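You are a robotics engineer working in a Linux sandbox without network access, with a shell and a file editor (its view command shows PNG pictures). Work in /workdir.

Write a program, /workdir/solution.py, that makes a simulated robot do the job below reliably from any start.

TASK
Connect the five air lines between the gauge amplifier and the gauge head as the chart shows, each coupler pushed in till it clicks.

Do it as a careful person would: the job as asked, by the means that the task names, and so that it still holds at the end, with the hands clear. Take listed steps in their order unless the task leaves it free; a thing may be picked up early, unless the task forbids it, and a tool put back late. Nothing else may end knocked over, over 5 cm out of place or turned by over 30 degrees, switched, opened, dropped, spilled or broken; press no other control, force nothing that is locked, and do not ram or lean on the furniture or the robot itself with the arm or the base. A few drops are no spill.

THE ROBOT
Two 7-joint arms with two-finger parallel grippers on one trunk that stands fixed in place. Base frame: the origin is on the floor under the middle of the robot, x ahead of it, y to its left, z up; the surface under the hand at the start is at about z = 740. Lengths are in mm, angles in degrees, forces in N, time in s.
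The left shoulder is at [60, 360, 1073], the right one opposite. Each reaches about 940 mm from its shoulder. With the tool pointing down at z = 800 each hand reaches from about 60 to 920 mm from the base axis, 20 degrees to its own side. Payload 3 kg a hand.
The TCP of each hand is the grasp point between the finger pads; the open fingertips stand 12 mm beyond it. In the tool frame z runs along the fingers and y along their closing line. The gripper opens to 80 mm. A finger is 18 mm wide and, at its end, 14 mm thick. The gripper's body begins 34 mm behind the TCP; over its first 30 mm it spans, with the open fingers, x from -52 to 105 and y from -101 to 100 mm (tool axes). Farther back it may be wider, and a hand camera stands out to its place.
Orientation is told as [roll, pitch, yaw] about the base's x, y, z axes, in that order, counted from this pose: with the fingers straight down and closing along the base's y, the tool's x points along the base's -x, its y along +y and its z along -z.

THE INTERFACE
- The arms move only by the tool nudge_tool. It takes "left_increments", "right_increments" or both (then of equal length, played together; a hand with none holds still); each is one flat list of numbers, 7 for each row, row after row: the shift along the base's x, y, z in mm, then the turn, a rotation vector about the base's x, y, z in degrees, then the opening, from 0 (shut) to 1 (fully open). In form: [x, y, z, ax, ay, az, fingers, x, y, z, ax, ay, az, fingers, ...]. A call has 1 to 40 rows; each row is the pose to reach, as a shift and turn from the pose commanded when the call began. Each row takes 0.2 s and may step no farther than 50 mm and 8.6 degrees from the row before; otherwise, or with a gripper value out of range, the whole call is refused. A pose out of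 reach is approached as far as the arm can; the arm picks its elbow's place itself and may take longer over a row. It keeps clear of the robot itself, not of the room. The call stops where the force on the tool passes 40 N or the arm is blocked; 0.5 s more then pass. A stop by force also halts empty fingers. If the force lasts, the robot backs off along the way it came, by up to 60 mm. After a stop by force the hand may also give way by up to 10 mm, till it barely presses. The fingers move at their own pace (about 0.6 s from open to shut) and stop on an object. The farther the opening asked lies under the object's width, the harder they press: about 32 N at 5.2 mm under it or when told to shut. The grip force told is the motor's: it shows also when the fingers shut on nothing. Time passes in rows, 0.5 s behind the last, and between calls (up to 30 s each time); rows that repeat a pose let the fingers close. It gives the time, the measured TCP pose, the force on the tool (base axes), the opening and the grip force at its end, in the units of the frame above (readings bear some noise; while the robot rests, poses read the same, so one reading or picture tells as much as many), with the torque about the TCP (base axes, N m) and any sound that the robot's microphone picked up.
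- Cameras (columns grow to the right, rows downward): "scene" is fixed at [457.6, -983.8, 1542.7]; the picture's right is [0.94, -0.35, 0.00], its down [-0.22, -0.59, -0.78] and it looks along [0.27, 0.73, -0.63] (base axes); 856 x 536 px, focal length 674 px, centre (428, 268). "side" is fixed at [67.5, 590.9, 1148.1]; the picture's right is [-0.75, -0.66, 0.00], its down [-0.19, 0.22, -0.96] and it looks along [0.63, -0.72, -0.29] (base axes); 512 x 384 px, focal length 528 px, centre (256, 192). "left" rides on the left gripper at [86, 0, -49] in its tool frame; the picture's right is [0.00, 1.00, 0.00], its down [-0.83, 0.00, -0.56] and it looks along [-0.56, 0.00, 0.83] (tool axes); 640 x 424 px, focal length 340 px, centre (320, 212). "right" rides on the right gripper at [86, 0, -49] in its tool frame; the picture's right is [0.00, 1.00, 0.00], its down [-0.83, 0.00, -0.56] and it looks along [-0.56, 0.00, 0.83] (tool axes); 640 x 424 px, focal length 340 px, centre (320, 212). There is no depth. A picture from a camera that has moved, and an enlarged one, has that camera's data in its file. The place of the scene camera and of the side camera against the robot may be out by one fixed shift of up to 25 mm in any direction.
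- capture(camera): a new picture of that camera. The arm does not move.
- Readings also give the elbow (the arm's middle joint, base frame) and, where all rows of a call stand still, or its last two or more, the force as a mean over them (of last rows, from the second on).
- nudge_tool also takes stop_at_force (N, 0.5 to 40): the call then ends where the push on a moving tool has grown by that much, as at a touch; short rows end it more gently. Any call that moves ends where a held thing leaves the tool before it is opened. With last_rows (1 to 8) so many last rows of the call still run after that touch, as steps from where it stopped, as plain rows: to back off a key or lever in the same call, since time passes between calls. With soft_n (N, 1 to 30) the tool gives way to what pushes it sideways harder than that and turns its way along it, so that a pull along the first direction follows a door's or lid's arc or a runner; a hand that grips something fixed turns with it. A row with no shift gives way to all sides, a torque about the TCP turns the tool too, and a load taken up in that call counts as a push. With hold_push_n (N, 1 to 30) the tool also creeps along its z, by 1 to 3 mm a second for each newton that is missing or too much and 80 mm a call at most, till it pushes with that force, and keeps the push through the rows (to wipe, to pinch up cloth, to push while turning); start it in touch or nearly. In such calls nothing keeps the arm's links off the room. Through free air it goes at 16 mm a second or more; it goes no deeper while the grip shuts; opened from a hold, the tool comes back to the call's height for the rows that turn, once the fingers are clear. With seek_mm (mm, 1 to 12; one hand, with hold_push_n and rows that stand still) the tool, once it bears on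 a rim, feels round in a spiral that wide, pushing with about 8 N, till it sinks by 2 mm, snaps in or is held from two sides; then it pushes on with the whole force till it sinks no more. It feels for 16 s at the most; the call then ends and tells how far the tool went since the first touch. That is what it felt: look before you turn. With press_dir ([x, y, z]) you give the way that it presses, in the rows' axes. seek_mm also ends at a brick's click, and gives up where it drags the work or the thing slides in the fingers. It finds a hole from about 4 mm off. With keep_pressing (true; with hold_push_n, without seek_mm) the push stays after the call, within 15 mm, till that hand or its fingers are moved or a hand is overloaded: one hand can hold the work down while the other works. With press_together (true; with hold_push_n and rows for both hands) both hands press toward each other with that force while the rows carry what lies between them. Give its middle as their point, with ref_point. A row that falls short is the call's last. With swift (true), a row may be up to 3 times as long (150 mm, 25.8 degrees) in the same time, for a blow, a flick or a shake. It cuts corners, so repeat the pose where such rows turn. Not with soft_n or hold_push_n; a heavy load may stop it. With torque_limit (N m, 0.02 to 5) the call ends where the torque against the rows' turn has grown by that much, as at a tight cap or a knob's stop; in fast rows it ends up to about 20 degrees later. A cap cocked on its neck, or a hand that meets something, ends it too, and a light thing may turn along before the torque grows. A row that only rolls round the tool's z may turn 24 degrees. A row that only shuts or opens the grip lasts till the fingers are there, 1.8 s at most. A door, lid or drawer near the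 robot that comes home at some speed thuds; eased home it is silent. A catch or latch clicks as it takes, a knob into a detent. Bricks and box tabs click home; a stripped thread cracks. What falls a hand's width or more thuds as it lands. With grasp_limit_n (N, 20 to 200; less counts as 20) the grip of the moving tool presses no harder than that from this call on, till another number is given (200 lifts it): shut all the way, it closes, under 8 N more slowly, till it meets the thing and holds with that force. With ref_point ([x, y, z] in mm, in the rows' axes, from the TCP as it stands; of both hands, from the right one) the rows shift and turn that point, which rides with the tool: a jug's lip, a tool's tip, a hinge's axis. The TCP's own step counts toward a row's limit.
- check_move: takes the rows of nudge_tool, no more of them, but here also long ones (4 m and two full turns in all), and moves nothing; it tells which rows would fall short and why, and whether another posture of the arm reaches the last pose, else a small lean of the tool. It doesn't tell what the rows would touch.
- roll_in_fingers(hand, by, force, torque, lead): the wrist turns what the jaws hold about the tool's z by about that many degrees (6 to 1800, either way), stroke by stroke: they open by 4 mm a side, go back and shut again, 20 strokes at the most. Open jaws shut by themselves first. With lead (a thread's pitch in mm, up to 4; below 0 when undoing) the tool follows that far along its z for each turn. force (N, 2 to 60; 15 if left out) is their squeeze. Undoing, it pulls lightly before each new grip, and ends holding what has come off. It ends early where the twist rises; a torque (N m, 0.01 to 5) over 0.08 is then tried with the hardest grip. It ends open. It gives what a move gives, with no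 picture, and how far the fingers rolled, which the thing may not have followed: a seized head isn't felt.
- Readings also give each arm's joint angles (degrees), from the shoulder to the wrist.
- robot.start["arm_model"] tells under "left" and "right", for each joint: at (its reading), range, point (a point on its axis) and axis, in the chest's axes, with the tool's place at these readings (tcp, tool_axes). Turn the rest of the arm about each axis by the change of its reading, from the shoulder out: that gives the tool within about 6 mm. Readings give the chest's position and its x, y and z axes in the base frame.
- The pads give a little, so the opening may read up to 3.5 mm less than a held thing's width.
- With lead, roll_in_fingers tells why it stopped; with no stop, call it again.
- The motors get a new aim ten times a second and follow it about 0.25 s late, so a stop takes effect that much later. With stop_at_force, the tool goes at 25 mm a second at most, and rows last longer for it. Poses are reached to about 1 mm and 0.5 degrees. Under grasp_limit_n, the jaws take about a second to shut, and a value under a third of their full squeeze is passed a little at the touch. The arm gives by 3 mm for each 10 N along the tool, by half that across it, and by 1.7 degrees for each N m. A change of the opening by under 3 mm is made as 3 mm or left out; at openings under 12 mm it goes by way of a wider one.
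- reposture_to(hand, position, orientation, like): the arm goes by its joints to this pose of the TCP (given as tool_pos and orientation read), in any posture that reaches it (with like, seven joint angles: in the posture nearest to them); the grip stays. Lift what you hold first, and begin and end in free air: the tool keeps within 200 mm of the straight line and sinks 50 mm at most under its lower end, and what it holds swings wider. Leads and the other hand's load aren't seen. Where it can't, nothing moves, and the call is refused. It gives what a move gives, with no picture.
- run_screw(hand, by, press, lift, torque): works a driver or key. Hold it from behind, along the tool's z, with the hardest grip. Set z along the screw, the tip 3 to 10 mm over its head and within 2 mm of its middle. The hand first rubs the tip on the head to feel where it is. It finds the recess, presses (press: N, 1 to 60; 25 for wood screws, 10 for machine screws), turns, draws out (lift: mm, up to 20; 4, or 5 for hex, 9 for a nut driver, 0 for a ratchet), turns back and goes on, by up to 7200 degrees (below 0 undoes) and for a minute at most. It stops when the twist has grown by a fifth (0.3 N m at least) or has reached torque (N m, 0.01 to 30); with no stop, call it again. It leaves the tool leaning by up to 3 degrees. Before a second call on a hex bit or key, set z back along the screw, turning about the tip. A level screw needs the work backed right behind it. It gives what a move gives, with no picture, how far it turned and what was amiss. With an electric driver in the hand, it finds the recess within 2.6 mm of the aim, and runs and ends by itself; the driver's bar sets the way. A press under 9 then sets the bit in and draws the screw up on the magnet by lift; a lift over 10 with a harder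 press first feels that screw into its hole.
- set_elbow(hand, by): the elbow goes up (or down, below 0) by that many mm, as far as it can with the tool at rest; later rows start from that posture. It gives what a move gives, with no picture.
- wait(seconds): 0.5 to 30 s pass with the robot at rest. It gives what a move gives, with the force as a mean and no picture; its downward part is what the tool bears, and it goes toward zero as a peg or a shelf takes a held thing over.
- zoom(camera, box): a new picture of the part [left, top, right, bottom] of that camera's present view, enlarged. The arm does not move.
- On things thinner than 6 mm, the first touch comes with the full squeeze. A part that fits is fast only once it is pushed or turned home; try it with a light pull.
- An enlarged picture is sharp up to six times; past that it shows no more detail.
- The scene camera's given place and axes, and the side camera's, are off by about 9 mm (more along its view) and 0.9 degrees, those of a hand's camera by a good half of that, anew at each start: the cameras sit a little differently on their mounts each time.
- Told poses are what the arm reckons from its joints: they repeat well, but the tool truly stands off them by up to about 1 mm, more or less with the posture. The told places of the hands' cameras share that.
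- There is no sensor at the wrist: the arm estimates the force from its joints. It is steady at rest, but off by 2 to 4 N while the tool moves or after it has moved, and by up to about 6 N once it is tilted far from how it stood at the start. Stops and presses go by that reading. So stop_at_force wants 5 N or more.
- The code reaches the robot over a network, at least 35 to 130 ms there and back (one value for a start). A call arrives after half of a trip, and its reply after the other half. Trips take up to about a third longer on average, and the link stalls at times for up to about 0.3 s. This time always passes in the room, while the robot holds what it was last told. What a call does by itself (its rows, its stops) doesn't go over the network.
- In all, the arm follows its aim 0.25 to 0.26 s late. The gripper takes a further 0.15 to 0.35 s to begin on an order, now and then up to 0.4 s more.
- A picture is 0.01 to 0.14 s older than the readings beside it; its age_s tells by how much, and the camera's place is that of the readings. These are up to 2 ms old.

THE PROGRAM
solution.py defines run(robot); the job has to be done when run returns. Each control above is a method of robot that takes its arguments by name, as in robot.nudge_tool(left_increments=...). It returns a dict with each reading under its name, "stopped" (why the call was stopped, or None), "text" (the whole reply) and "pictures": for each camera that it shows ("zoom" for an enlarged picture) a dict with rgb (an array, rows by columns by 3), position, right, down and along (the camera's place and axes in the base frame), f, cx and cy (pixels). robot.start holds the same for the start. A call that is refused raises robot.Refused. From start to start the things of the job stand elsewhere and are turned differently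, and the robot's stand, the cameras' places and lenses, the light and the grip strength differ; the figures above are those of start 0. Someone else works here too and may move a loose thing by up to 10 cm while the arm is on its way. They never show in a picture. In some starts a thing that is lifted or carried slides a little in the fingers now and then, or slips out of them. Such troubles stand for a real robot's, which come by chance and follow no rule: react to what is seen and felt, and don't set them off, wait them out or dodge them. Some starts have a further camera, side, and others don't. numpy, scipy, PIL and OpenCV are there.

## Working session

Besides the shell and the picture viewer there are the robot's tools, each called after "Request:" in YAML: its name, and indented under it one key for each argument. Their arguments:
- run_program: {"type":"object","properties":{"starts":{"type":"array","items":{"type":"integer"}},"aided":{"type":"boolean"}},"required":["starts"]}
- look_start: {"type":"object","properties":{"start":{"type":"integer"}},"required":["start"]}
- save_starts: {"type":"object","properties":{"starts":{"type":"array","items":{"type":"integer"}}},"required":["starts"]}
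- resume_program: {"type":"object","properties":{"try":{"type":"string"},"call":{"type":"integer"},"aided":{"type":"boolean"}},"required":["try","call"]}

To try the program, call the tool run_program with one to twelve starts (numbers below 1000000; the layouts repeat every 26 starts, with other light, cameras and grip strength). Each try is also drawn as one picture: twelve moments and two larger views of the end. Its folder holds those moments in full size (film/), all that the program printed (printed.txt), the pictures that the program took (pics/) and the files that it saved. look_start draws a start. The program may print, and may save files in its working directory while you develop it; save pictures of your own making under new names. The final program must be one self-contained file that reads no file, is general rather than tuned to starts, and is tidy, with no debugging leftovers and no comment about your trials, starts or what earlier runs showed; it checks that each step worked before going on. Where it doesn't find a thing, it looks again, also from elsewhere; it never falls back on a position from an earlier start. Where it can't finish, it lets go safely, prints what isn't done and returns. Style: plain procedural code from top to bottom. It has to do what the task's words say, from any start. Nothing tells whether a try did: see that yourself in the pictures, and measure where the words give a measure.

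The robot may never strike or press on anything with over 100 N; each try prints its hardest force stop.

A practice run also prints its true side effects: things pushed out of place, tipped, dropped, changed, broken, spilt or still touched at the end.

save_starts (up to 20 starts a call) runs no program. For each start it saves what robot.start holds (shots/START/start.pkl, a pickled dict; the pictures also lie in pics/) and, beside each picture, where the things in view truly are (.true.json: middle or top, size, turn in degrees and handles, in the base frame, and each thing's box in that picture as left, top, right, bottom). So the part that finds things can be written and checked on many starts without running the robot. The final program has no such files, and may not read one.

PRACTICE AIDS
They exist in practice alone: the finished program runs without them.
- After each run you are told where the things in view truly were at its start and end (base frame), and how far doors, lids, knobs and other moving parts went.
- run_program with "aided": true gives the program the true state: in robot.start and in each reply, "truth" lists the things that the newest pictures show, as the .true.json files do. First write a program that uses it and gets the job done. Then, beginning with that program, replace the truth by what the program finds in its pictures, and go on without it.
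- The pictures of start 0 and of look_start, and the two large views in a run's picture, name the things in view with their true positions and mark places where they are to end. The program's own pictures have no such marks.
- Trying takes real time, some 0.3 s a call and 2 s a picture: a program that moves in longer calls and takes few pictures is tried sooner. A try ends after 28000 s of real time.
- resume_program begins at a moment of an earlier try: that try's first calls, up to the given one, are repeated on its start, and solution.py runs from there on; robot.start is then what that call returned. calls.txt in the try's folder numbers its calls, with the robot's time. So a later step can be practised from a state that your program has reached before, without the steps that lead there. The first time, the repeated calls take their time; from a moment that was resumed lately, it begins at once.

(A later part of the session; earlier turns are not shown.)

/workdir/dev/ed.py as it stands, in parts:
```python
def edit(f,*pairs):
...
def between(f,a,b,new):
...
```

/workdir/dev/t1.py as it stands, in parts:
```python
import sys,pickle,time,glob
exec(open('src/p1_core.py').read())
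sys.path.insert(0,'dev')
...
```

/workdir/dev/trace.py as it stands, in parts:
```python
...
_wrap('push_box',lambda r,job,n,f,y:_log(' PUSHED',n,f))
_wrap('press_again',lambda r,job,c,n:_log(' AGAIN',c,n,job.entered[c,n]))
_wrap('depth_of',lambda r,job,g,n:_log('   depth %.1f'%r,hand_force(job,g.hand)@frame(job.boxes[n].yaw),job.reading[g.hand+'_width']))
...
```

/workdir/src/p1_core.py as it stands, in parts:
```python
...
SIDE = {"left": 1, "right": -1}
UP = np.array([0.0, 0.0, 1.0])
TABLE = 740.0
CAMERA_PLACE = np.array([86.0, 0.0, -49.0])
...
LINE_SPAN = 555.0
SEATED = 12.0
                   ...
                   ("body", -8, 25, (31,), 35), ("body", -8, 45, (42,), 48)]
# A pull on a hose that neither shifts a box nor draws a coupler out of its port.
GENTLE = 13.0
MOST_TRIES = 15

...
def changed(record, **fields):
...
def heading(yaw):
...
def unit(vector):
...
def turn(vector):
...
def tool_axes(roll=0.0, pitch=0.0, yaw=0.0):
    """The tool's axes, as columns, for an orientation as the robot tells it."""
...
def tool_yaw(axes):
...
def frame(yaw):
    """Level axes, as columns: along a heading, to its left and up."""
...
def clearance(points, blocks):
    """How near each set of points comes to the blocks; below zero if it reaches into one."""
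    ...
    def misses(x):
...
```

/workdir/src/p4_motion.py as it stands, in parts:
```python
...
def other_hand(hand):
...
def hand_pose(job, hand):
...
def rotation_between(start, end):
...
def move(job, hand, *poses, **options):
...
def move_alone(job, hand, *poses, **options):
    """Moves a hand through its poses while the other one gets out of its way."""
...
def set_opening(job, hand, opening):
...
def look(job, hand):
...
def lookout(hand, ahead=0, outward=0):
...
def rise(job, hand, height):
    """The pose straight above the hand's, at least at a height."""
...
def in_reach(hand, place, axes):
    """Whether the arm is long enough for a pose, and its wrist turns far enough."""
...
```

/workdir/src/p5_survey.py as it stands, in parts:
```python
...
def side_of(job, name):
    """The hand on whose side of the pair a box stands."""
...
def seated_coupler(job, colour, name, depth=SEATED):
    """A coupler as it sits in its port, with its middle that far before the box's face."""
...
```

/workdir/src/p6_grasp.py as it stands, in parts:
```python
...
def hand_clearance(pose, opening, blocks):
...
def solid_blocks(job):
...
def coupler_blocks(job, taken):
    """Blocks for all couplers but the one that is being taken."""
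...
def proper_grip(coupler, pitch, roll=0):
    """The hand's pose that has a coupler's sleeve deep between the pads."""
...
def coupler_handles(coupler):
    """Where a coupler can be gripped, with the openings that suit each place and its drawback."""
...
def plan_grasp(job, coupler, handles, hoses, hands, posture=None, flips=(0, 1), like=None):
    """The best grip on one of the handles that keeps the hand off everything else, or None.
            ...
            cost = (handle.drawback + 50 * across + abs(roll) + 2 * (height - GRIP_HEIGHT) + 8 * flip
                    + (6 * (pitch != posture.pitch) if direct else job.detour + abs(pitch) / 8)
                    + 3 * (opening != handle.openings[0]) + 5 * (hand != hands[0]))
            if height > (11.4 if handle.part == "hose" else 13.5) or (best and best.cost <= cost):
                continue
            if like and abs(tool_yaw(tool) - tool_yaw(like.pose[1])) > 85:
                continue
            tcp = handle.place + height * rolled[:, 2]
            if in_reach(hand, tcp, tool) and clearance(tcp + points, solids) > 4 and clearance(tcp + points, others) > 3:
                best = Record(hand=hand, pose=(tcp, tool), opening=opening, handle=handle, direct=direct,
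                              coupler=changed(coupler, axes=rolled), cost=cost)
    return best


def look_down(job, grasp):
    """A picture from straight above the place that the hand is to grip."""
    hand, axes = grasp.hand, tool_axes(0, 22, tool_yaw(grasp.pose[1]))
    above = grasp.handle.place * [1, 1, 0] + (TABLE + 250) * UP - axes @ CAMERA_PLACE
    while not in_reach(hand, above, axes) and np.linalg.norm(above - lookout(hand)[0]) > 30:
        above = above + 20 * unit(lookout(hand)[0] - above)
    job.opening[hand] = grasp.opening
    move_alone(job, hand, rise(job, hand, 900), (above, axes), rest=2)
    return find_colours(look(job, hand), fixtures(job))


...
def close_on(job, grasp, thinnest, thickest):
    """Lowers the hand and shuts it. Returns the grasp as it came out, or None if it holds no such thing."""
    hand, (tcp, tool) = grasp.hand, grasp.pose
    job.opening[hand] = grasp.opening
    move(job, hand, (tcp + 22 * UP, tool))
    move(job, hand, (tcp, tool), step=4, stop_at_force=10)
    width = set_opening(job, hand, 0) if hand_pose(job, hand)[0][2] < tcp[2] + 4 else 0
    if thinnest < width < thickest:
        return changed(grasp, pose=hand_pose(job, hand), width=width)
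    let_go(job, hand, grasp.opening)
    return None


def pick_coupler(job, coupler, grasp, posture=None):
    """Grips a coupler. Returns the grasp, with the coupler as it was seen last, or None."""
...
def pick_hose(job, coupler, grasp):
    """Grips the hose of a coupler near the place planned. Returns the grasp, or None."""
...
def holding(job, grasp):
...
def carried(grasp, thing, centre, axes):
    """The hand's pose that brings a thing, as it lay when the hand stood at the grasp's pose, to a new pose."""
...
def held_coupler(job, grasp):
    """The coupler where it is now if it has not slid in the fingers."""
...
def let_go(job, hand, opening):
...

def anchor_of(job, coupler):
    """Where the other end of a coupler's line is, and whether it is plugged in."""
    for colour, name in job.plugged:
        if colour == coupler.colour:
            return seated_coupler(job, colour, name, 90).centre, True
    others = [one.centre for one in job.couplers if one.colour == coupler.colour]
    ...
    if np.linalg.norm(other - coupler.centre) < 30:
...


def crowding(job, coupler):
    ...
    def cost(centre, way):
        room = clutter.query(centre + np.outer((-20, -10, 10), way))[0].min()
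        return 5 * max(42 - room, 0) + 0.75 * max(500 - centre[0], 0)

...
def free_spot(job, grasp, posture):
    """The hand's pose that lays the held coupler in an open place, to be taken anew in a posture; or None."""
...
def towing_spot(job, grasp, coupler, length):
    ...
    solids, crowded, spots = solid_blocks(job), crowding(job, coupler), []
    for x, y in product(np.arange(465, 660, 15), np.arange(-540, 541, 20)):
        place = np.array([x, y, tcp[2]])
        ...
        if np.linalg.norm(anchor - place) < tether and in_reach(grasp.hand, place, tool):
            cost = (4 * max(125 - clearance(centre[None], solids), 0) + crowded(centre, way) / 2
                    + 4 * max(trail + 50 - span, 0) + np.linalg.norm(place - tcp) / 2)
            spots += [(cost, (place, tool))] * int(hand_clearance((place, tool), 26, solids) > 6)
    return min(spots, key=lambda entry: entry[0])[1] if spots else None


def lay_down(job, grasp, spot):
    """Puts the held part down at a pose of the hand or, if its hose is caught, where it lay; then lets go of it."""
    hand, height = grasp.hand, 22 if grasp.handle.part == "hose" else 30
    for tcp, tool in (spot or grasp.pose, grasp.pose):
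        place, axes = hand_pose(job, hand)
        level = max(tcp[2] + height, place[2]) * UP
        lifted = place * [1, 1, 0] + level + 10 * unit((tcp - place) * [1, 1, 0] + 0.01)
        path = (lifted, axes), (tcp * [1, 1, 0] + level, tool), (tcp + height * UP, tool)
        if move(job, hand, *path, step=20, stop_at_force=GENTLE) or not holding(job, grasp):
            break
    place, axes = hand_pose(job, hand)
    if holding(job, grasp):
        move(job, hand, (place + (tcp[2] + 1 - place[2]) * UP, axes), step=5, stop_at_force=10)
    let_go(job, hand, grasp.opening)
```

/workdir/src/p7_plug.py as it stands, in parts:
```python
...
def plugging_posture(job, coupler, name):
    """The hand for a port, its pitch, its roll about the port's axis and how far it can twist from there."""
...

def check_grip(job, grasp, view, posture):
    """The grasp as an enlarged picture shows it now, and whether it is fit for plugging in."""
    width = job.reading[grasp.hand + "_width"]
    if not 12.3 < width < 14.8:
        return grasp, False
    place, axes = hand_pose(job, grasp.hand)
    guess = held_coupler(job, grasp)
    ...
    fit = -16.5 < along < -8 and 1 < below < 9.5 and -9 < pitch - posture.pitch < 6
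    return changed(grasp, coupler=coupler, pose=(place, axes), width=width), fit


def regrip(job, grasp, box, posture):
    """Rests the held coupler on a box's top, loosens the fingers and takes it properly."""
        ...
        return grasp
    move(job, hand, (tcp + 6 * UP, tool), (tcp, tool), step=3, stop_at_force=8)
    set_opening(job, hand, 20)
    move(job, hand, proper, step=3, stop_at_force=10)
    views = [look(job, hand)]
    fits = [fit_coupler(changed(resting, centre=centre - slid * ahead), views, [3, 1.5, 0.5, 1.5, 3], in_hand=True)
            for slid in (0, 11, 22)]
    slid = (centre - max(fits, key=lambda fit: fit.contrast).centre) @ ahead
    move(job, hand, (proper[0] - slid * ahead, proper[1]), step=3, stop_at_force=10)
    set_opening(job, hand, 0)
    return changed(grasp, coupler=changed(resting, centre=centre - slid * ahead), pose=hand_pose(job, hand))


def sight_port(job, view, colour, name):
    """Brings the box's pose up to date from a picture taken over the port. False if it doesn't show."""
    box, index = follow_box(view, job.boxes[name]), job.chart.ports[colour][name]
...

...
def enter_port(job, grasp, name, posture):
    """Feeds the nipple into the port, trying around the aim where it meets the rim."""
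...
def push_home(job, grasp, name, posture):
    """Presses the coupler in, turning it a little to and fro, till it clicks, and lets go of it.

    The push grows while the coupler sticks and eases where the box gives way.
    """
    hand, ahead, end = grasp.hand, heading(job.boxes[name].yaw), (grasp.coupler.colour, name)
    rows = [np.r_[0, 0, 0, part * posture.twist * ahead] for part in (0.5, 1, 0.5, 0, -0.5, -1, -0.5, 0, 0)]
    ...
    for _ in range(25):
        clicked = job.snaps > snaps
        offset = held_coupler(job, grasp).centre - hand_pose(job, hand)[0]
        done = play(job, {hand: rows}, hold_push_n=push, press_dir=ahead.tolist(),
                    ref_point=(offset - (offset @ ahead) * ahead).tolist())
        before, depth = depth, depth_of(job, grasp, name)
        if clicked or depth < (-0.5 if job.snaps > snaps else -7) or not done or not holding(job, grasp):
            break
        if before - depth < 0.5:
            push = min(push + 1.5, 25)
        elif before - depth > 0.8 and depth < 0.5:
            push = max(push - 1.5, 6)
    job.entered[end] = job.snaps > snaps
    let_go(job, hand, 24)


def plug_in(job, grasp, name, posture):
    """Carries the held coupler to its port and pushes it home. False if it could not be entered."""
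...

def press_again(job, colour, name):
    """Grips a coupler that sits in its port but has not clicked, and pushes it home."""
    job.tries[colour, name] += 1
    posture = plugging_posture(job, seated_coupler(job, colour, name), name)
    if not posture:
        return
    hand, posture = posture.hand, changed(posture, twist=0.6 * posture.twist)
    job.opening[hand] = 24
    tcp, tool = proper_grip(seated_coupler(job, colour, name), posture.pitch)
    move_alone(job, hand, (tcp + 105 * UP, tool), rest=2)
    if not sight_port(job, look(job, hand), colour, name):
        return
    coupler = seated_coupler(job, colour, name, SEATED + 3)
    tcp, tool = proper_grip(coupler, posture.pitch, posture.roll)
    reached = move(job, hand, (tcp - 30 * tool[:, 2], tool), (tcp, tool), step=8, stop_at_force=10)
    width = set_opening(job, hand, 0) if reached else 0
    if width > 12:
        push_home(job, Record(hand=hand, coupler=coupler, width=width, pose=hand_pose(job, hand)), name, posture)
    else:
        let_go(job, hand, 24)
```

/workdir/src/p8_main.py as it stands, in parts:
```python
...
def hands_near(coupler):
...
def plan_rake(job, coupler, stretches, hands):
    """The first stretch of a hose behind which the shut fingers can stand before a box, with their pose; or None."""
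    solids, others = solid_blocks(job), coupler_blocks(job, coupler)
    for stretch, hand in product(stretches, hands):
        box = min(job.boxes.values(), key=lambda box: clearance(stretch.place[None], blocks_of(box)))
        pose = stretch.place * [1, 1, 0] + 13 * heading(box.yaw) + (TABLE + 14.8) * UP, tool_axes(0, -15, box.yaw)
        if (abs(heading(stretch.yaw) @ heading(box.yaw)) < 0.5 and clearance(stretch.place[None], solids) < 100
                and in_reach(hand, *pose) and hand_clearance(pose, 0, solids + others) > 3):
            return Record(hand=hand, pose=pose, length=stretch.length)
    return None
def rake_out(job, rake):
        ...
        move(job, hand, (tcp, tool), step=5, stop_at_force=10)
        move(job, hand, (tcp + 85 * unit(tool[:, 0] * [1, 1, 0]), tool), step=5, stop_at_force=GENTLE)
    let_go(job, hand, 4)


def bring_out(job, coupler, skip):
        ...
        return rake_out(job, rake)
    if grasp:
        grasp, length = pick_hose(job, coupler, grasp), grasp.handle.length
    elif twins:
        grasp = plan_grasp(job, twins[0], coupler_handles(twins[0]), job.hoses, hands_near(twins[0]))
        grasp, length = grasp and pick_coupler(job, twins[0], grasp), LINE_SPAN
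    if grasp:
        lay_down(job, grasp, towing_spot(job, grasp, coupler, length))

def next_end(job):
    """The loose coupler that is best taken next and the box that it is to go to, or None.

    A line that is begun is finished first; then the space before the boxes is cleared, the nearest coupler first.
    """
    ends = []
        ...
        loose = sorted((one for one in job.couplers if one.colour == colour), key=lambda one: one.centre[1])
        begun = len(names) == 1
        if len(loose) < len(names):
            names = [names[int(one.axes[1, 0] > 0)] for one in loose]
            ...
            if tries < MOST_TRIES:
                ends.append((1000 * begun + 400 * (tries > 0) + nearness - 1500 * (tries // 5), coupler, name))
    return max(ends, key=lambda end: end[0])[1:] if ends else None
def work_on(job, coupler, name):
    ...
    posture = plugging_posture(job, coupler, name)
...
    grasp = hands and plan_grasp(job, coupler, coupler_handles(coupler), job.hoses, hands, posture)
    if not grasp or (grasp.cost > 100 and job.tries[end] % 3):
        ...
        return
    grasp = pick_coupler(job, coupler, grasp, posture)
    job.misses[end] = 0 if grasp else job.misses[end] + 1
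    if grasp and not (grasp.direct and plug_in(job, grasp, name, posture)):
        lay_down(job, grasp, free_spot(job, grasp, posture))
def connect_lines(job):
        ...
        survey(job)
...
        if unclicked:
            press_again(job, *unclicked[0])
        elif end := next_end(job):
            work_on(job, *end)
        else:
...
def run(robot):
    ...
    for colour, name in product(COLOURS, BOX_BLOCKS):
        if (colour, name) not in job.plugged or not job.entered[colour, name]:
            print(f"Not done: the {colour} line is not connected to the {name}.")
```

```bash
cd /workdir && cat > /tmp/e.py <<'E'
exec(open('/workdir/dev/ed.py').read())
edit('p1_core.py',('''# A pull on a hose that neither shifts a box nor draws a coupler out of its port.
GENTLE = 13.0
''','''SLEEVE_WIDTHS = 12.3, 14.8
# Pulls on a hose that neither shift a box nor draw a coupler out of its port: for a hand that turns, and one that doesn't.
GENTLE, LIGHT = 11.0, 7.0
'''))
between('p7_plug.py',"    move(job, hand, (tcp + 6 * UP, tool), (tcp, tool), step=3","def sight_port",'''    move(job, hand, (tcp + 6 * UP, tool), (tcp, tool), step=3, stop_at_force=8)
    opening, slid = 15.8 if abs((tcp - proper[0]) @ ahead) < 7 and on_sleeve(job, hand) else 20, 0
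    for _ in range(3):
        set_opening(job, hand, opening)
        move(job, hand, (proper[0] - slid * ahead, proper[1]), step=3, stop_at_force=10)
        width = set_opening(job, hand, 0)
        grasp = changed(grasp, coupler=changed(resting, centre=centre - slid * ahead), pose=hand_pose(job, hand))
        opening, slid = 20, slid + (13 if width > SLEEVE_WIDTHS[1] else -12)
        if on_sleeve(job, hand) or not -13 < slid < 27:
            break
    return grasp


''')
edit('p7_plug.py',('''    width = job.reading[grasp.hand + "_width"]
    if not 12.3 < width < 14.8:
        return grasp, False
''','''    if not on_sleeve(job, grasp.hand):
        return grasp, False
'''),("pose=(place, axes), width=width), fit","pose=(place, axes)), fit"),
('''def check_grip''','''def on_sleeve(job, hand):
    """Whether the fingers stand as far apart as on a sleeve; the hex is thicker and the boot thinner."""
    return SLEEVE_WIDTHS[0] < job.reading[hand + "_width"] < SLEEVE_WIDTHS[1]


def check_grip'''),
('''    The push grows while the coupler sticks and eases where the box gives way.
''','''    The push grows while the coupler sticks and eases where the box gives way.
    False if it hasn't clicked and a light pull brings it out again; then it is still in the hand.
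'''),
('''    job.entered[end] = job.snaps > snaps
    let_go(job, hand, 24)
''','''    clicked = job.snaps > snaps
    if not clicked and holding(job, grasp):
        place, axes = hand_pose(job, hand)
        move(job, hand, (place - 3 * ahead, axes))
        if move(job, hand, (place - (24 - min(depth, 0)) * ahead, axes), step=3, stop_at_force=LIGHT):
            job.entered.pop(end, None)
            return False
    job.entered[end] = clicked
    let_go(job, hand, 24)
    return True
'''))
between('p7_plug.py',"def plug_in","def press_again",'''def carry_over(job, grasp, name, aside):
    """Brings the held coupler to high above its port. False if its hose is caught or it has slipped away."""
    hand, seat = grasp.hand, seated_coupler(job, grasp.coupler.colour, name)
    place, axes = hand_pose(job, hand)
    clear = place + 25 * UP - 5 * held_coupler(job, grasp).axes[:, 0], axes
    over = carried(grasp, grasp.coupler, seat.centre + seat.axes @ [-26, aside, 105], seat.axes)
    return holding(job, grasp) and move(job, hand, clear, over, step=20, rest=2, stop_at_force=GENTLE)


def plug_in(job, grasp, name, posture):
    """Carries the held coupler to its port and pushes it home. False if it didn't go in."""
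    for aside in np.array([-24, -24, 24, -24]) * SIDE[side_of(job, name)]:
        if not carry_over(job, grasp, name, aside):
            return False
        view = look(job, grasp.hand)
        if holding(job, grasp) and sight_port(job, view, grasp.coupler.colour, name):
            grasp, fit = check_grip(job, grasp, view, posture)
            if not fit:
                grasp = regrip(job, grasp, job.boxes[name], posture)
            elif enter_port(job, grasp, name, posture):
                if push_home(job, grasp, name, posture):
                    return True
                break
    carry_over(job, grasp, name, 0)
    return False


''')
between('p7_plug.py',"def press_again",None,'''def press_again(job, colour, name):
    """Grips a coupler that sits in its port but has not clicked, and pushes it home or else takes it out."""
    posture = plugging_posture(job, seated_coupler(job, colour, name), name)
    if not posture:
        return
    hand, posture = posture.hand, changed(posture, twist=0.6 * posture.twist)
    job.opening[hand] = 24
    tcp, tool = proper_grip(seated_coupler(job, colour, name), posture.pitch)
    move_alone(job, hand, (tcp + 105 * UP, tool), rest=2)
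    if not sight_port(job, look(job, hand), colour, name):
        return
    coupler = seated_coupler(job, colour, name, SEATED + 3)
    tcp, tool = proper_grip(coupler, posture.pitch, posture.roll)
    reached = move(job, hand, (tcp - 30 * tool[:, 2], tool), (tcp, tool), step=8, stop_at_force=10)
    width = set_opening(job, hand, 0) if reached else 0
    grasp = Record(hand=hand, coupler=coupler, width=width, pose=hand_pose(job, hand), opening=26)
    if width < SLEEVE_WIDTHS[0]:
        let_go(job, hand, 24)
    elif not push_home(job, grasp, name, posture):
        carry_over(job, grasp, name, 0)
        lay_down(job, grasp, free_spot(job, grasp, posture))
''')
edit('p6_grasp.py',
('''    hand, axes = grasp.hand, tool_axes(0, 22, tool_yaw(grasp.pose[1]))
    above = grasp.handle.place * [1, 1, 0] + (TABLE + 250) * UP - axes @ CAMERA_PLACE
    while not in_reach(hand, above, axes) and np.linalg.norm(above - lookout(hand)[0]) > 30:
        above = above + 20 * unit(lookout(hand)[0] - above)
    job.opening[hand] = grasp.opening
    move_alone(job, hand, rise(job, hand, 900), (above, axes), rest=2)
''','''    hand, place = grasp.hand, grasp.handle.place
    axes = tool_axes(0, 22, tool_yaw(grasp.pose[1]))
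    above = place * [1, 1, 0] + (TABLE + 250) * UP - axes @ CAMERA_PLACE
    back = unit((lookout(hand)[0] - above) * [1, 1, 0])
    poses = [(above + distance * back, axes) for distance in range(0, 101, 20)]
    pose = next((pose for pose in poses if in_reach(hand, *pose)), (grasp.pose[0] + 150 * UP, grasp.pose[1]))
    job.opening[hand] = grasp.opening
    move_alone(job, hand, rise(job, hand, 900), pose, rest=2)
'''),
('"""A picture from straight above the place that the hand is to grip."""','"""A picture of the place that the hand is to grip, from as straight above it as the arm can."""'),
('''    let_go(job, hand, grasp.opening)
    return None
''','''    let_go(job, hand, grasp.opening)
    withdraw(job, hand)
    return None
'''),
('''def anchor_of''','''def withdraw(job, hand):
    """Takes a hand up from among the hoses, and shakes off one that has caught on a finger."""
    for swing in (25, -50, 50):
        if move(job, hand, rise(job, hand, 1040 if job.plugged else 830), step=20, stop_at_force=LIGHT):
            return
        place, axes = hand_pose(job, hand)
        job.opening[hand] = 80 if job.opening[hand] < 80 else 10
        move(job, hand, (place - np.clip(place[2] - 830, 0, 80) * UP, turn(swing * UP) @ axes), step=15, rest=4)


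def anchor_of'''),
("return 5 * max(42 - room, 0) + 0.75 * max(500 - centre[0], 0)","return 5 * max(42 - room, 0) + 0.75 * max(500 - centre[0], 0) + 10 * max(475 - centre[0], 0)"),
("product(np.arange(465, 660, 15), np.arange(-540, 541, 20))","product(np.arange(495, 680, 15), np.arange(-540, 541, 20))"),
('''            cost = (4 * max(125 - clearance(centre[None], solids), 0) + crowded(centre, way) / 2
                    + 4 * max(trail + 50 - span, 0) + np.linalg.norm(place - tcp) / 2)
''','''            gap = clearance(centre[None], solids)
            cost = (5 * max(70 - gap, 0) + max(125 - gap, 0) + crowded(centre, way) / 2
                    + 4 * max(trail + 60 - span, 0) + np.linalg.norm(place - tcp) / 2)
'''),
('''            if in_reach(hand, tcp, tool) and clearance(tcp + points, solids) > 4 and clearance(tcp + points, others) > 3:
''','''            points = tcp + points
            if in_reach(hand, tcp, tool) and clearance(points, solids) > 4 and clearance(points, others) > 3:
'''))
between('p6_grasp.py',"def lay_down",None,'''def lay_down(job, grasp, spot):
    """Puts the held part down at a pose of the hand or, if its hose is caught, where it lay; then lets go of it.

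    A hose is given some slack and plenty of room, as it would stay hooked on a finger otherwise.
    """
    hand, by_hose = grasp.hand, grasp.width < 6
    for tcp, tool in (spot or grasp.pose, grasp.pose):
        place, axes = hand_pose(job, hand)
        way, level = unit((tcp - place) * [1, 1, 0] + 0.01), max(tcp[2] + 28, place[2]) * UP
        path = [(place * [1, 1, 0] + level + 10 * way, axes), (tcp * [1, 1, 0] + level, tool),
                (tcp + 22 * UP - 18 * by_hose * way, tool)]
        limit = LIGHT if np.linalg.norm(rotation_between(axes, tool)) < 20 else GENTLE
        if move(job, hand, *path, step=20, stop_at_force=limit) or not holding(job, grasp):
            break
    place, axes = hand_pose(job, hand)
    if holding(job, grasp):
        move(job, hand, (place + (tcp[2] + (6 if by_hose else 1) - place[2]) * UP, axes), step=5, stop_at_force=10)
    roomy = by_hose and hand_clearance(hand_pose(job, hand), 50, solid_blocks(job)) > 3
    let_go(job, hand, 50 if roomy else grasp.opening)
    withdraw(job, hand)
''')
edit('p8_main.py',
('''    """The first stretch of a hose behind which the shut fingers can stand before a box, with their pose; or None."""
    solids, others = solid_blocks(job), coupler_blocks(job, coupler)
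''','''    """The first stretch of a hose behind which the shut fingers can stand before a box, with their pose; or None.

    The hand's way from there must not cross another line that is plugged in.
    """
    solids, others = solid_blocks(job), coupler_blocks(job, coupler)
    tied = np.concatenate([job.hoses[colour] for colour, _ in job.plugged if colour != coupler.colour] + [[UP]])
'''),
('''        if (abs(heading(stretch.yaw) @ heading(box.yaw)) < 0.5 and clearance(stretch.place[None], solids) < 100
                and in_reach(hand, *pose) and hand_clearance(pose, 0, solids + others) > 3):
''','''        lane = [(pose[0], frame(box.yaw), [-195, -35, -50], [15, 35, 50])]
        if (abs(heading(stretch.yaw) @ heading(box.yaw)) < 0.5 and clearance(stretch.place[None], solids) < 100
                and in_reach(hand, *pose) and hand_clearance(pose, 0, solids + others) > 3
                and clearance(tied, lane) > 0):
'''),
('''step=5, stop_at_force=GENTLE)
    let_go(job, hand, 4)
''','''step=5, stop_at_force=LIGHT)
        place, axes = hand_pose(job, hand)
        move(job, hand, (place + 0.12 * (tcp - place), axes))
    let_go(job, hand, 4)
    withdraw(job, hand)
'''),
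('''    if grasp:
        grasp, length = pick_hose(job, coupler, grasp), grasp.handle.length
    elif twins:
        grasp = plan_grasp(job, twins[0], coupler_handles(twins[0]), job.hoses, hands_near(twins[0]))
        grasp, length = grasp and pick_coupler(job, twins[0], grasp), LINE_SPAN
''','''    far_end = twins and plan_grasp(job, twins[0], coupler_handles(twins[0]), job.hoses, hands_near(twins[0]))
    if far_end and not (grasp and grasp.handle.length < 250):
        grasp, length = pick_coupler(job, twins[0], far_end), LINE_SPAN
    elif grasp:
        grasp, length = pick_hose(job, coupler, grasp), grasp.handle.length
'''),
('''def next_end(job):''','''def couplers_in_the_way(job, colour):
    """How many of the other loose couplers a line would lie across once it is plugged in."""
    one, other = (seated_coupler(job, colour, name).centre for name in job.boxes)
    angles = np.linspace(0.01, np.pi - 0.01, 40)[:, None]
    depth = 290 - 0.35 * np.linalg.norm(one - other)
    bow = (one + other + np.cos(angles) * (one - other)) / 2 - depth * np.sin(angles) ** 0.7 * heading(0)
    return sum(np.linalg.norm((bow - loose.centre)[:, :2], axis=1).min() < 35
               for loose in job.couplers if loose.colour != colour)


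def next_end(job):'''),
('''    A line that is begun is finished first; then the space before the boxes is cleared, the nearest coupler first.
''','''    A line that is begun is finished first; then the space before the boxes is cleared, the nearest coupler first,
    without burying others. An end that has been tried often is put off.
'''),
('''        begun = len(names) == 1
''','''        rank = 1000 if len(names) == 1 else -130 * couplers_in_the_way(job, colour)
'''),
("ends.append((1000 * begun + 400","ends.append((rank + 400"),
('''    hands = posture and coupler.likeness and job.misses[end] < 2 and [posture.hand, other_hand(posture.hand)]
''','''    if not posture:
        return
    hands = coupler.likeness and job.misses[end] < 2 and [posture.hand, other_hand(posture.hand)]
'''),
('''    grasp = pick_coupler(job, coupler, grasp, posture)
    job.misses[end] = 0 if grasp else job.misses[end] + 1
''','''    doubtful, grasp = grasp.cost > 50, pick_coupler(job, coupler, grasp, posture)
    job.misses[end] = 0 if grasp else job.misses[end] + 1 + doubtful
'''),
('''        unclicked = [end for end in job.plugged if not job.entered[end] and job.tries[end] < MOST_TRIES + 3]
        if unclicked:
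            press_again(job, *unclicked[0])
        elif end := next_end(job):
''','''        unclicked = next((end for end in job.plugged if not job.entered[end]), None)
        if unclicked and job.misses[unclicked] < 3:
            job.misses[unclicked] += 1
            press_again(job, *unclicked)
        elif unclicked:
            del job.entered[unclicked]
        elif end := next_end(job):
'''),
('''if (colour, name) not in job.plugged or not job.entered[colour, name]:''','''if (colour, name) not in job.plugged or not job.entered.get((colour, name)):'''))
s=open('/workdir/dev/trace.py').read()
s=s.replace("job.entered[c,n]))","job.entered.get((c,n))))")
open('/workdir/dev/trace.py','w').write(s)
E
python3 /tmp/e.py && ./mk.sh dev/trace.py && python3 dev/undef.py | grep -v unused | head;  dev/e1.sh 026_start89 yw 40 400 | grep -v "PLUG.*True True" | awk '/ plan .*direct/{p=$0;getline;if($0!~/pick/ || $0~/None/){print p;print};next}{print}' | head -50
```

```text
long [50] 1501
 40.6 chart [('b', 0, 2), ('r', 1, 4), ('y', 2, 0), ('g', 3, 3), ('w', 4, 1)]
 45.8 S#1 c 39 0 in w(724,179,82) w(652,-368,-90) y(767,355,75) y(681,-194,-105)
 51.0 plan None
 51.0 pick white None
 58.0 S#3 c 47 0 in w(724,179,82) w(651,-369,-90) y(767,354,67) y(681,-194,-105)
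 63.2 plan None
 63.2 pick white None
 67.0 S#5 c 52 0 in w(724,179,82) w(649,-368,-97) y(681,-194,-105) y(766,356,67)
 72.9 STOP call 55 row 16 (left hand): F [(([732. , 125.9, 757.8]), ([ 0.3, -1.6, 2.1]))]
 84.8 RAKED left [731.7 125.7 754.8] 57
 67.0 plan right hose rpy [ 0. 0. 45.] z 752.8 open 24 cost 191
 88.1 S#6 c 61 0 in w(649,-368,-97) w(652,177,22) y(685,-195,-97) y(752,326,52)
 96.0 plan left body rpy [ 2. -6. -49.] z 758.7 open 42 cost 177
 101.2 pick white width 15.4 z 759.3
 111.0 LAID white [575.9 143.8 790.3]
 115.2 S#9 c 75 0 in w(651,-367,-97) w(586,157,82) y(684,-193,-97) y(756,334,45)
 123.3 plan left sleeve rpy [ 0. 21. 84.] z 759.0 open 26 cost 73
 133.2 pick white width 15.6 z 759.5
 142.1 LAID white [629.9 168.5 791.5]
 145.9 S#12 c 89 0 in w(651,-365,-97) w(636,181,82) y(682,-193,-97) y(756,334,45)
 162.9 RAKED right [ 703.3 -168.5 754.8] 31
 145.9 plan None
 165.9 S#13 c 98 0 in w(647,-360,-67) w(638,182,82) y(598,-200,-105) y(755,331,52)
 201.5 PLUG yellow head True False
 204.9 S#18 c 118 0 in w(648,-360,-67) w(642,172,-7) y(718,-16,7) y(765,360,67)
 211.6 plan right body rpy [ -7. 20. 137.] z 758.8 open 42 cost 135
 213.7 pick yellow None
 219.2 S#21 c 125 0 in w(649,-361,-67) w(642,170,-7) y(718,-16,7) y(764,360,67)
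 227.5 STOP call 130 row 7 (right hand): F passed its limit at 40 N [(([680.8, -17.4, 754.9]), ([-0.9, 1.3, -0.3]))]
 224.2 plan right hose rpy [0. 0. 3.] z 752.8 open 16 cost 98
 231.3 pick hose yellow width 2.9 at [680.6 -17.8 754.9]
 231.3 tow to [540. 100. 754.9] 57
 244.9 LAID yellow [540.3 100. 785.8]
 251.7 S#22 c 141 0 in w(648,-361,-67) w(638,182,82) y(578,97,7) y(765,358,75)
 301.8 S#27 c 166 1 in w(647,-360,-67) w(638,182,82) y(763,358,59)
 354.7 S#32 c 191 2 in w(648,-360,-67) w(637,183,82)
 377.2 grip False 13.6 [-10.1 0.3 10.5] -5.8/-8
 392.6 REGRIP 6.8 [ 737.3 -139.9 815. ]
 397.5 grip False 6.8 [-10.8 -0. 7.2] -8.0/-8
```

```bash
cd /workdir && wc -l src/* && cat mk.sh && cat src/p1_core.py
```

```text
  298 src/p1_core.py
   74 src/p2_chart.py
  177 src/p3_coupler.py
  121 src/p4_motion.py
  136 src/p5_survey.py
  278 src/p6_grasp.py
  196 src/p7_plug.py
  220 src/p8_main.py
 1500 total
#!/bin/sh
cd /workdir; cat src/p*.py "$@" > solution.py; python3 -m py_compile solution.py
"""Connects five air lines between a gauge amplifier and a gauge head as a chart shows.

Lengths are in mm, angles in degrees and forces in N; places are in the base frame.
"""
from collections import Counter
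from contextlib import suppress
from functools import lru_cache
from itertools import product
from types import SimpleNamespace as Record

import cv2
import numpy as np
from scipy.optimize import least_squares, linear_sum_assignment
from scipy.spatial import cKDTree
from scipy.spatial.transform import Rotation

HANDS = ("left", "right")
SIDE = {"left": 1, "right": -1}
UP = np.array([0.0, 0.0, 1.0])
TABLE = 740.0
CAMERA_PLACE = np.array([86.0, 0.0, -49.0])
CAMERA_SIGHT = np.array([-0.562, 0.0, 0.827])
EASY_POSTURE = [6, -6, 4, 111, 2, 83, 9]
FINGERTIPS = np.array([[6.1, -39.9, 12.0], [6.1, 39.9, 12.0]])

PORT_PITCH = 44.0
PORT_HEIGHT = 28.0
BOX_WIDTH = 235.0
BOX_HEIGHT = 60.0
# Each box's blocks: from and to how far behind its face, half their width, their height.
BOX_BLOCKS = {"amplifier": [(0, 150, 120, 60), (105, 150, 120, 160)],
              "gauge head": [(0, 170, 120, 60), (110, 162, 26, 112)]}
RING_OUTER, RING_INNER = 10.2, 4.35

CHART_ROW = 43.6
CORNERS = np.array([[-1, -1], [1, -1], [1, 1], [-1, 1]])

# The sleeves' colours as log_colours gives them, less the table's.
COLOURS = {"blue": (-0.58, 0.67, 0.03), "red": (0.77, 0.11, -0.19), "yellow": (-0.05, -0.7, 0.22),
           "green": (-0.87, -0.28, -0.2), "white": (-0.18, 0.17, 0.62)}
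LYING_HEIGHT = TABLE + 7.5
LINE_SPAN = 555.0
SEATED = 12.0
SLEEVE_GRIP, GRIP_HEIGHT = -11.5, 6.5
# The grips on a coupler: the part, how far from the middle and how much askew, the openings, the drawback.
COUPLER_HANDLES = [("sleeve", SLEEVE_GRIP, 0, (26, 21), 0), ("sleeve", SLEEVE_GRIP, 13, (27,), 14),
                   ("hex", 0, 0, (26, 21), 20), ("boot", -18, 0, (26, 21), 22), ("hex", 10, 0, (26, 21), 25),
                   ("body", -8, 25, (31,), 35), ("body", -8, 45, (42,), 48)]
SLEEVE_WIDTHS = 12.3, 14.8
# Pulls on a hose that neither shift a box nor draw a coupler out of its port: for a hand that turns, and one that doesn't.
GENTLE, LIGHT = 11.0, 7.0
MOST_TRIES = 15


# ---------------------------------------------------------------- geometry

def changed(record, **fields):
    return Record(**{**vars(record), **fields})


def heading(yaw):
    return np.array([np.cos(np.radians(yaw)), np.sin(np.radians(yaw)), 0.0])


def bearing(vector):
    return np.degrees(np.arctan2(vector[1], vector[0]))


def wrap(angle):
    return (angle + 180) % 360 - 180


def unit(vector):
    return vector / np.linalg.norm(vector)


def turn(vector):
    return Rotation.from_rotvec(vector, degrees=True).as_matrix()


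def tool_axes(roll=0.0, pitch=0.0, yaw=0.0):
    """The tool's axes, as columns, for an orientation as the robot tells it."""
    return Rotation.from_euler("xyz", [roll, pitch, yaw], degrees=True).as_matrix() @ np.diag([-1.0, 1.0, -1.0])


def tool_yaw(axes):
    return wrap(bearing(axes[:, 1]) - 90)


def circle(count):
    angles = np.linspace(0, 2 * np.pi, count, endpoint=False)
    return np.stack([np.cos(angles), np.sin(angles)], 1)


def port_place(box, index):
    """The mouth of a port; they are counted from 0 at the left."""
    return box.face + (2 - index) * PORT_PITCH * (heading(box.yaw + 90) + box.slope * UP)


def frame(yaw):
    """Level axes, as columns: along a heading, to its left and up."""
    return turn(yaw * UP)


def blocks_of(box):
    """Solid blocks (origin, axes, lowest corner, highest corner) that make up a box."""
    foot = box.face - PORT_HEIGHT * UP
    return [(foot, frame(box.yaw), [near, -half, 0], [far, half, height])
            for near, far, half, height in BOX_BLOCKS[box.name]]


def clearance(points, blocks):
    """How near each set of points comes to the blocks; below zero if it reaches into one."""
    nearest = np.full(points.shape[:-2], np.inf)
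    for origin, axes, low, high in blocks:
        local = (points - origin) @ axes
        nearest = np.minimum(nearest, np.maximum(low - local, local - high).max(-1).min(-1))
    return nearest


# ---------------------------------------------------------------- pictures

def make_view(picture, mount):
    """A picture with its camera's pose, corrected by the mount's shift and turn."""
    told = np.array([picture["right"], picture["down"], picture["along"]], float)
    return Record(picture=picture, rgb=picture["rgb"], focal=picture["f"],
                  middle=np.array([picture["cx"], picture["cy"]]) - 0.5,
                  eye=np.array(picture["position"], float) + mount[:3] @ told, axes=turn(-mount[3:]) @ told)


def project(view, points):
    local = (points - view.eye) @ view.axes.T
    return view.middle + view.focal * local[..., :2] / np.maximum(local[..., 2:], 1.0)


def sample(view, image, points, border=cv2.BORDER_CONSTANT):
    """The image's values where the points appear; unless told otherwise, zero outside the picture."""
    pixels = project(view, points).astype(np.float32)
    rows = pixels.reshape(-1, pixels.shape[-2], 2)
    return cv2.remap(image, rows, None, cv2.INTER_LINEAR, None, border).reshape(pixels.shape[:-1] + image.shape[2:])


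def grid(origin, down, right, downs, rights):
    """Points of a plane, laid out like the pixels of an image."""
    return origin + np.asarray(downs)[:, None, None] * down + np.asarray(rights)[None, :, None] * right


def log_colours(rgb):
    """Red and blue against green, and the brightness, all as logarithms."""
    red, green, blue = np.moveaxis(np.log(rgb.astype(np.float32) + 8), -1, 0)
    return np.stack([red - green, blue - green, (red + green + blue) / 3], -1)


def grey(view):
    return cv2.GaussianBlur(view.rgb.astype(np.float32).mean(2), (0, 0), 0.6)


def peak(image):
    """The row and column of an image's highest point, finer than a pixel."""
    row, column = np.unravel_index(np.argmax(image), image.shape)
    place = []
    for line, at in ((image[:, column], row), (image[row], column)):
        before, top, after = np.pad(line, 1, "reflect")[at:at + 3]
        place.append(at + 0.5 * (after - before) / max(2 * top - before - after, 1e-9))
    return np.array(place)


# ---------------------------------------------------------------- the two boxes

def brassiness(rgb):
    smooth = cv2.GaussianBlur(rgb.astype(np.float32), (0, 0), 0.7)
    return (smooth[..., 0] + smooth[..., 1] - 2 * smooth[..., 2]) / (smooth.sum(2) + 90)


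def find_port_rows(view):
    """Rough poses of the boxes whose five brass rings show in a picture, the clearest first."""
    brass = brassiness(view.rgb)
    brightness = view.rgb.astype(np.float32).sum(2)
    step = 2.0
    places = grid(np.array([0, 0, TABLE + PORT_HEIGHT]), heading(0), heading(90),
                  np.arange(560, 960, step), np.arange(-560, 560, step))
    spokes = circle(12) @ np.array([heading(90), UP])
    on = np.array([sample(view, brass, places + 7.3 * spoke) for spoke in spokes])
    off = np.array([sample(view, brass, places + 13.5 * spoke) for spoke in spokes])
    around = np.mean([sample(view, brightness, places + 7.3 * spoke) for spoke in spokes], 0)
    holed = sample(view, brightness, places) < 0.9 * around
    rings = np.clip(np.sort(on - off, 0)[4], 0, 0.12) * holed
    rings = cv2.GaussianBlur(cv2.dilate(rings, np.ones((3, 3))), (0, 0), 1.0)
    rows = [(yaw, pitch) for yaw in np.arange(-45, 46, 1.5) for pitch in PORT_PITCH + np.arange(-3, 4, 1.5)]
    best, which = np.zeros_like(rings), np.zeros(rings.shape, int)
    for number, (yaw, pitch) in enumerate(rows):
        shifts = np.outer(np.arange(-2, 3), pitch / step * heading(yaw + 90)[:2])
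        five = np.array([cv2.warpAffine(rings, np.array([[1, 0, y], [0, 1, x]]), rings.shape[::-1]) for x, y in shifts])
        vote = (five.mean(0) + five.min(0)) / 2
        which[vote > best] = number
        best = np.maximum(best, vote)
    found = []
    while best.max() > 0.085 and len(found) < 2:
        at = np.unravel_index(np.argmax(best), best.shape)
        box = Record(face=places[at], yaw=rows[which[at]][0], slope=0.0, score=best[at])
        between = np.array([port_place(box, index + 0.5) for index in range(4)])
        dark = np.median(sample(view, brightness, between)) < 0.75 * around[at]
        box.name = "gauge head" if dark else "amplifier"
        found.append(box)
        best[np.linalg.norm(places - box.face, axis=2) < 200] = 0
    return found


def measure_ring(view, brass, place, yaw, reach):
    """Where the ring expected within reach of a place shows in the picture, or None."""
    step = 0.4
    across = heading(yaw + 90)
    half = np.arange(-32, 33) * step
    radius = np.hypot(*np.meshgrid(half, half))
    pattern = sum(sign * (radius - edge) * np.exp(-0.5 * ((radius - edge) / 0.8) ** 2) / radius.clip(1)
                  for sign, edge in ((-1.0, RING_OUTER), (0.6, RING_INNER)))
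    spare = int(reach / step)
    span = np.arange(-32 - spare, 33 + spare) * step
    patch = sample(view, brass, grid(place, UP, across, span, span))
    match = cv2.matchTemplate(patch, (pattern - pattern.mean()).astype(np.float32), cv2.TM_CCORR)
    up, left = (peak(match) - spare) * step
    centre = place + up * UP + left * across
    spokes = circle(24) @ np.array([across, UP])
    hole, inner, rim, outside = sample(view, brass, centre + np.array([2.0, 6.0, 8.8, 11.6])[:, None, None] * spokes)
    whole = np.mean((rim - outside > 0.04) & (inner - hole > 0.025))
    pixel = project(view, centre)
    inside = np.all(pixel > 12) and np.all(pixel < np.array(view.rgb.shape[1::-1]) - 12)
    return pixel if whole > 0.6 and inside and max(abs(up), abs(left)) < reach - step else None


def measure_rings(view, box, reach, indices=range(5)):
    """Sightings (picture, port, pixel) of a box's open ports."""
    glossy = box.name == "gauge head"
    brass = view.rgb[..., :2].astype(np.float32).sum(2) / 500 if glossy else brassiness(view.rgb)
    pixels = [(index, measure_ring(view, brass, port_place(box, index), box.yaw, reach)) for index in indices]
    return [(view.picture, index, pixel) for index, pixel in pixels if pixel is not None]


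def tool_view(picture, mount):
    """A hand camera's picture with the camera's pose in the tool's axes."""
    right = np.array([0.0, 1.0, 0.0])
    return make_view({**picture, "position": CAMERA_PLACE, "right": right, "down": np.cross(CAMERA_SIGHT, right),
                      "along": CAMERA_SIGHT}, mount)


def find_fingertips(pictures):
    """The pixels of the fully open fingers' inner corners, from pictures with different parts of the table behind."""
    view = tool_view({**pictures[0], "rgb": np.median([picture["rgb"] for picture in pictures], 0)}, np.zeros(6))
    step, spare, pixels = 0.2, 105, []
    span = np.arange(-spare, spare + 60) * step
    for corner in FINGERTIPS:
        ways = np.array([[-1.0, 0, 0], [0, np.sign(corner[1]), 0]])
        darker_ahead, darker_outward = np.gradient(-sample(view, np.sqrt(grey(view)), grid(corner, *ways, span, span)))
        end = cv2.blur(darker_ahead, (35, 1), anchor=(0, 0))[:2 * spare, 5:2 * spare + 5]
        pad = cv2.blur(darker_outward, (1, 45), anchor=(0, 0))[5:2 * spare + 5, :2 * spare]
        pixels.append(project(view, corner + (peak(end.clip(0) * pad.clip(0)) - spare) * step @ ways))
    return np.array(pixels)


def fit_box(box, sightings, mount, fingertips):
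    """The box's pose and the camera's mount that explain the fingertips and rings seen from several sides."""
    def pose(x):
        return changed(box, face=x[:3], yaw=x[3], slope=x[4])

    def misses(x):
        out = [[(x[2] - TABLE - PORT_HEIGHT) / 6, (x[3] - box.yaw) / 6, x[4] / 0.03], x[5:] / [4, 4, 8, 0.6, 0.6, 0.6],
               (project(tool_view(sightings[0][0], x[5:]), FINGERTIPS) - fingertips).ravel() / 0.4]
        for picture, index, pixel in sightings:
            view, place = make_view(picture, x[5:]), port_place(pose(x), index)
            out.append((project(view, place) - pixel) * np.linalg.norm(place - view.eye) / view.focal / 0.3)
        return np.concatenate(out)

    fit = least_squares(misses, np.r_[box.face, box.yaw, box.slope, mount], loss="soft_l1", x_scale="jac")
    return pose(fit.x), fit.x[5:], 0.3 * np.sqrt(np.mean(np.square(fit.fun[9:])))


def label_strip(view, box, spare, step):
    """The print along the front of a box's top, with a spare border around it."""
    half = 2.45 * PORT_PITCH + spare
    places = grid(box.face + (BOX_HEIGHT - PORT_HEIGHT) * UP, heading(box.yaw), heading(box.yaw - 90),
                  np.arange(2 - spare, 35 + spare, step), np.arange(-half, half, step))
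    strip = np.log(sample(view, grey(view), places, cv2.BORDER_REPLICATE) + 30)
    width = 2 * int(4.5 / step) + 1
    ink = cv2.morphologyEx(strip if box.name == "gauge head" else -strip, cv2.MORPH_TOPHAT, np.ones((width, width)))
    return ink.clip(0, 0.7)


def follow_box(view, box):
    """Where a box stands now, told by the labels on its top; None if they don't show."""
    for spare, step, turns in ((140, 2.0, np.arange(-30, 31, 2)), (8, 1.0, np.arange(-2.5, 2.6, 0.5))):
        known = label_strip(box.portrait, box.portrait.box, 0, step)
        matches = [cv2.matchTemplate(label_strip(view, changed(box, yaw=box.yaw + by), spare, step),
                                     known, cv2.TM_CCOEFF_NORMED) for by in turns]
        best = np.argmax([match.max() for match in matches])
        back, right = peak(matches[best]) * step - spare
        yaw = box.yaw + turns[best]
        box = changed(box, yaw=yaw, face=box.face + back * heading(yaw) + right * heading(yaw - 90))
    return box if matches[best].max() > 0.55 else None
```

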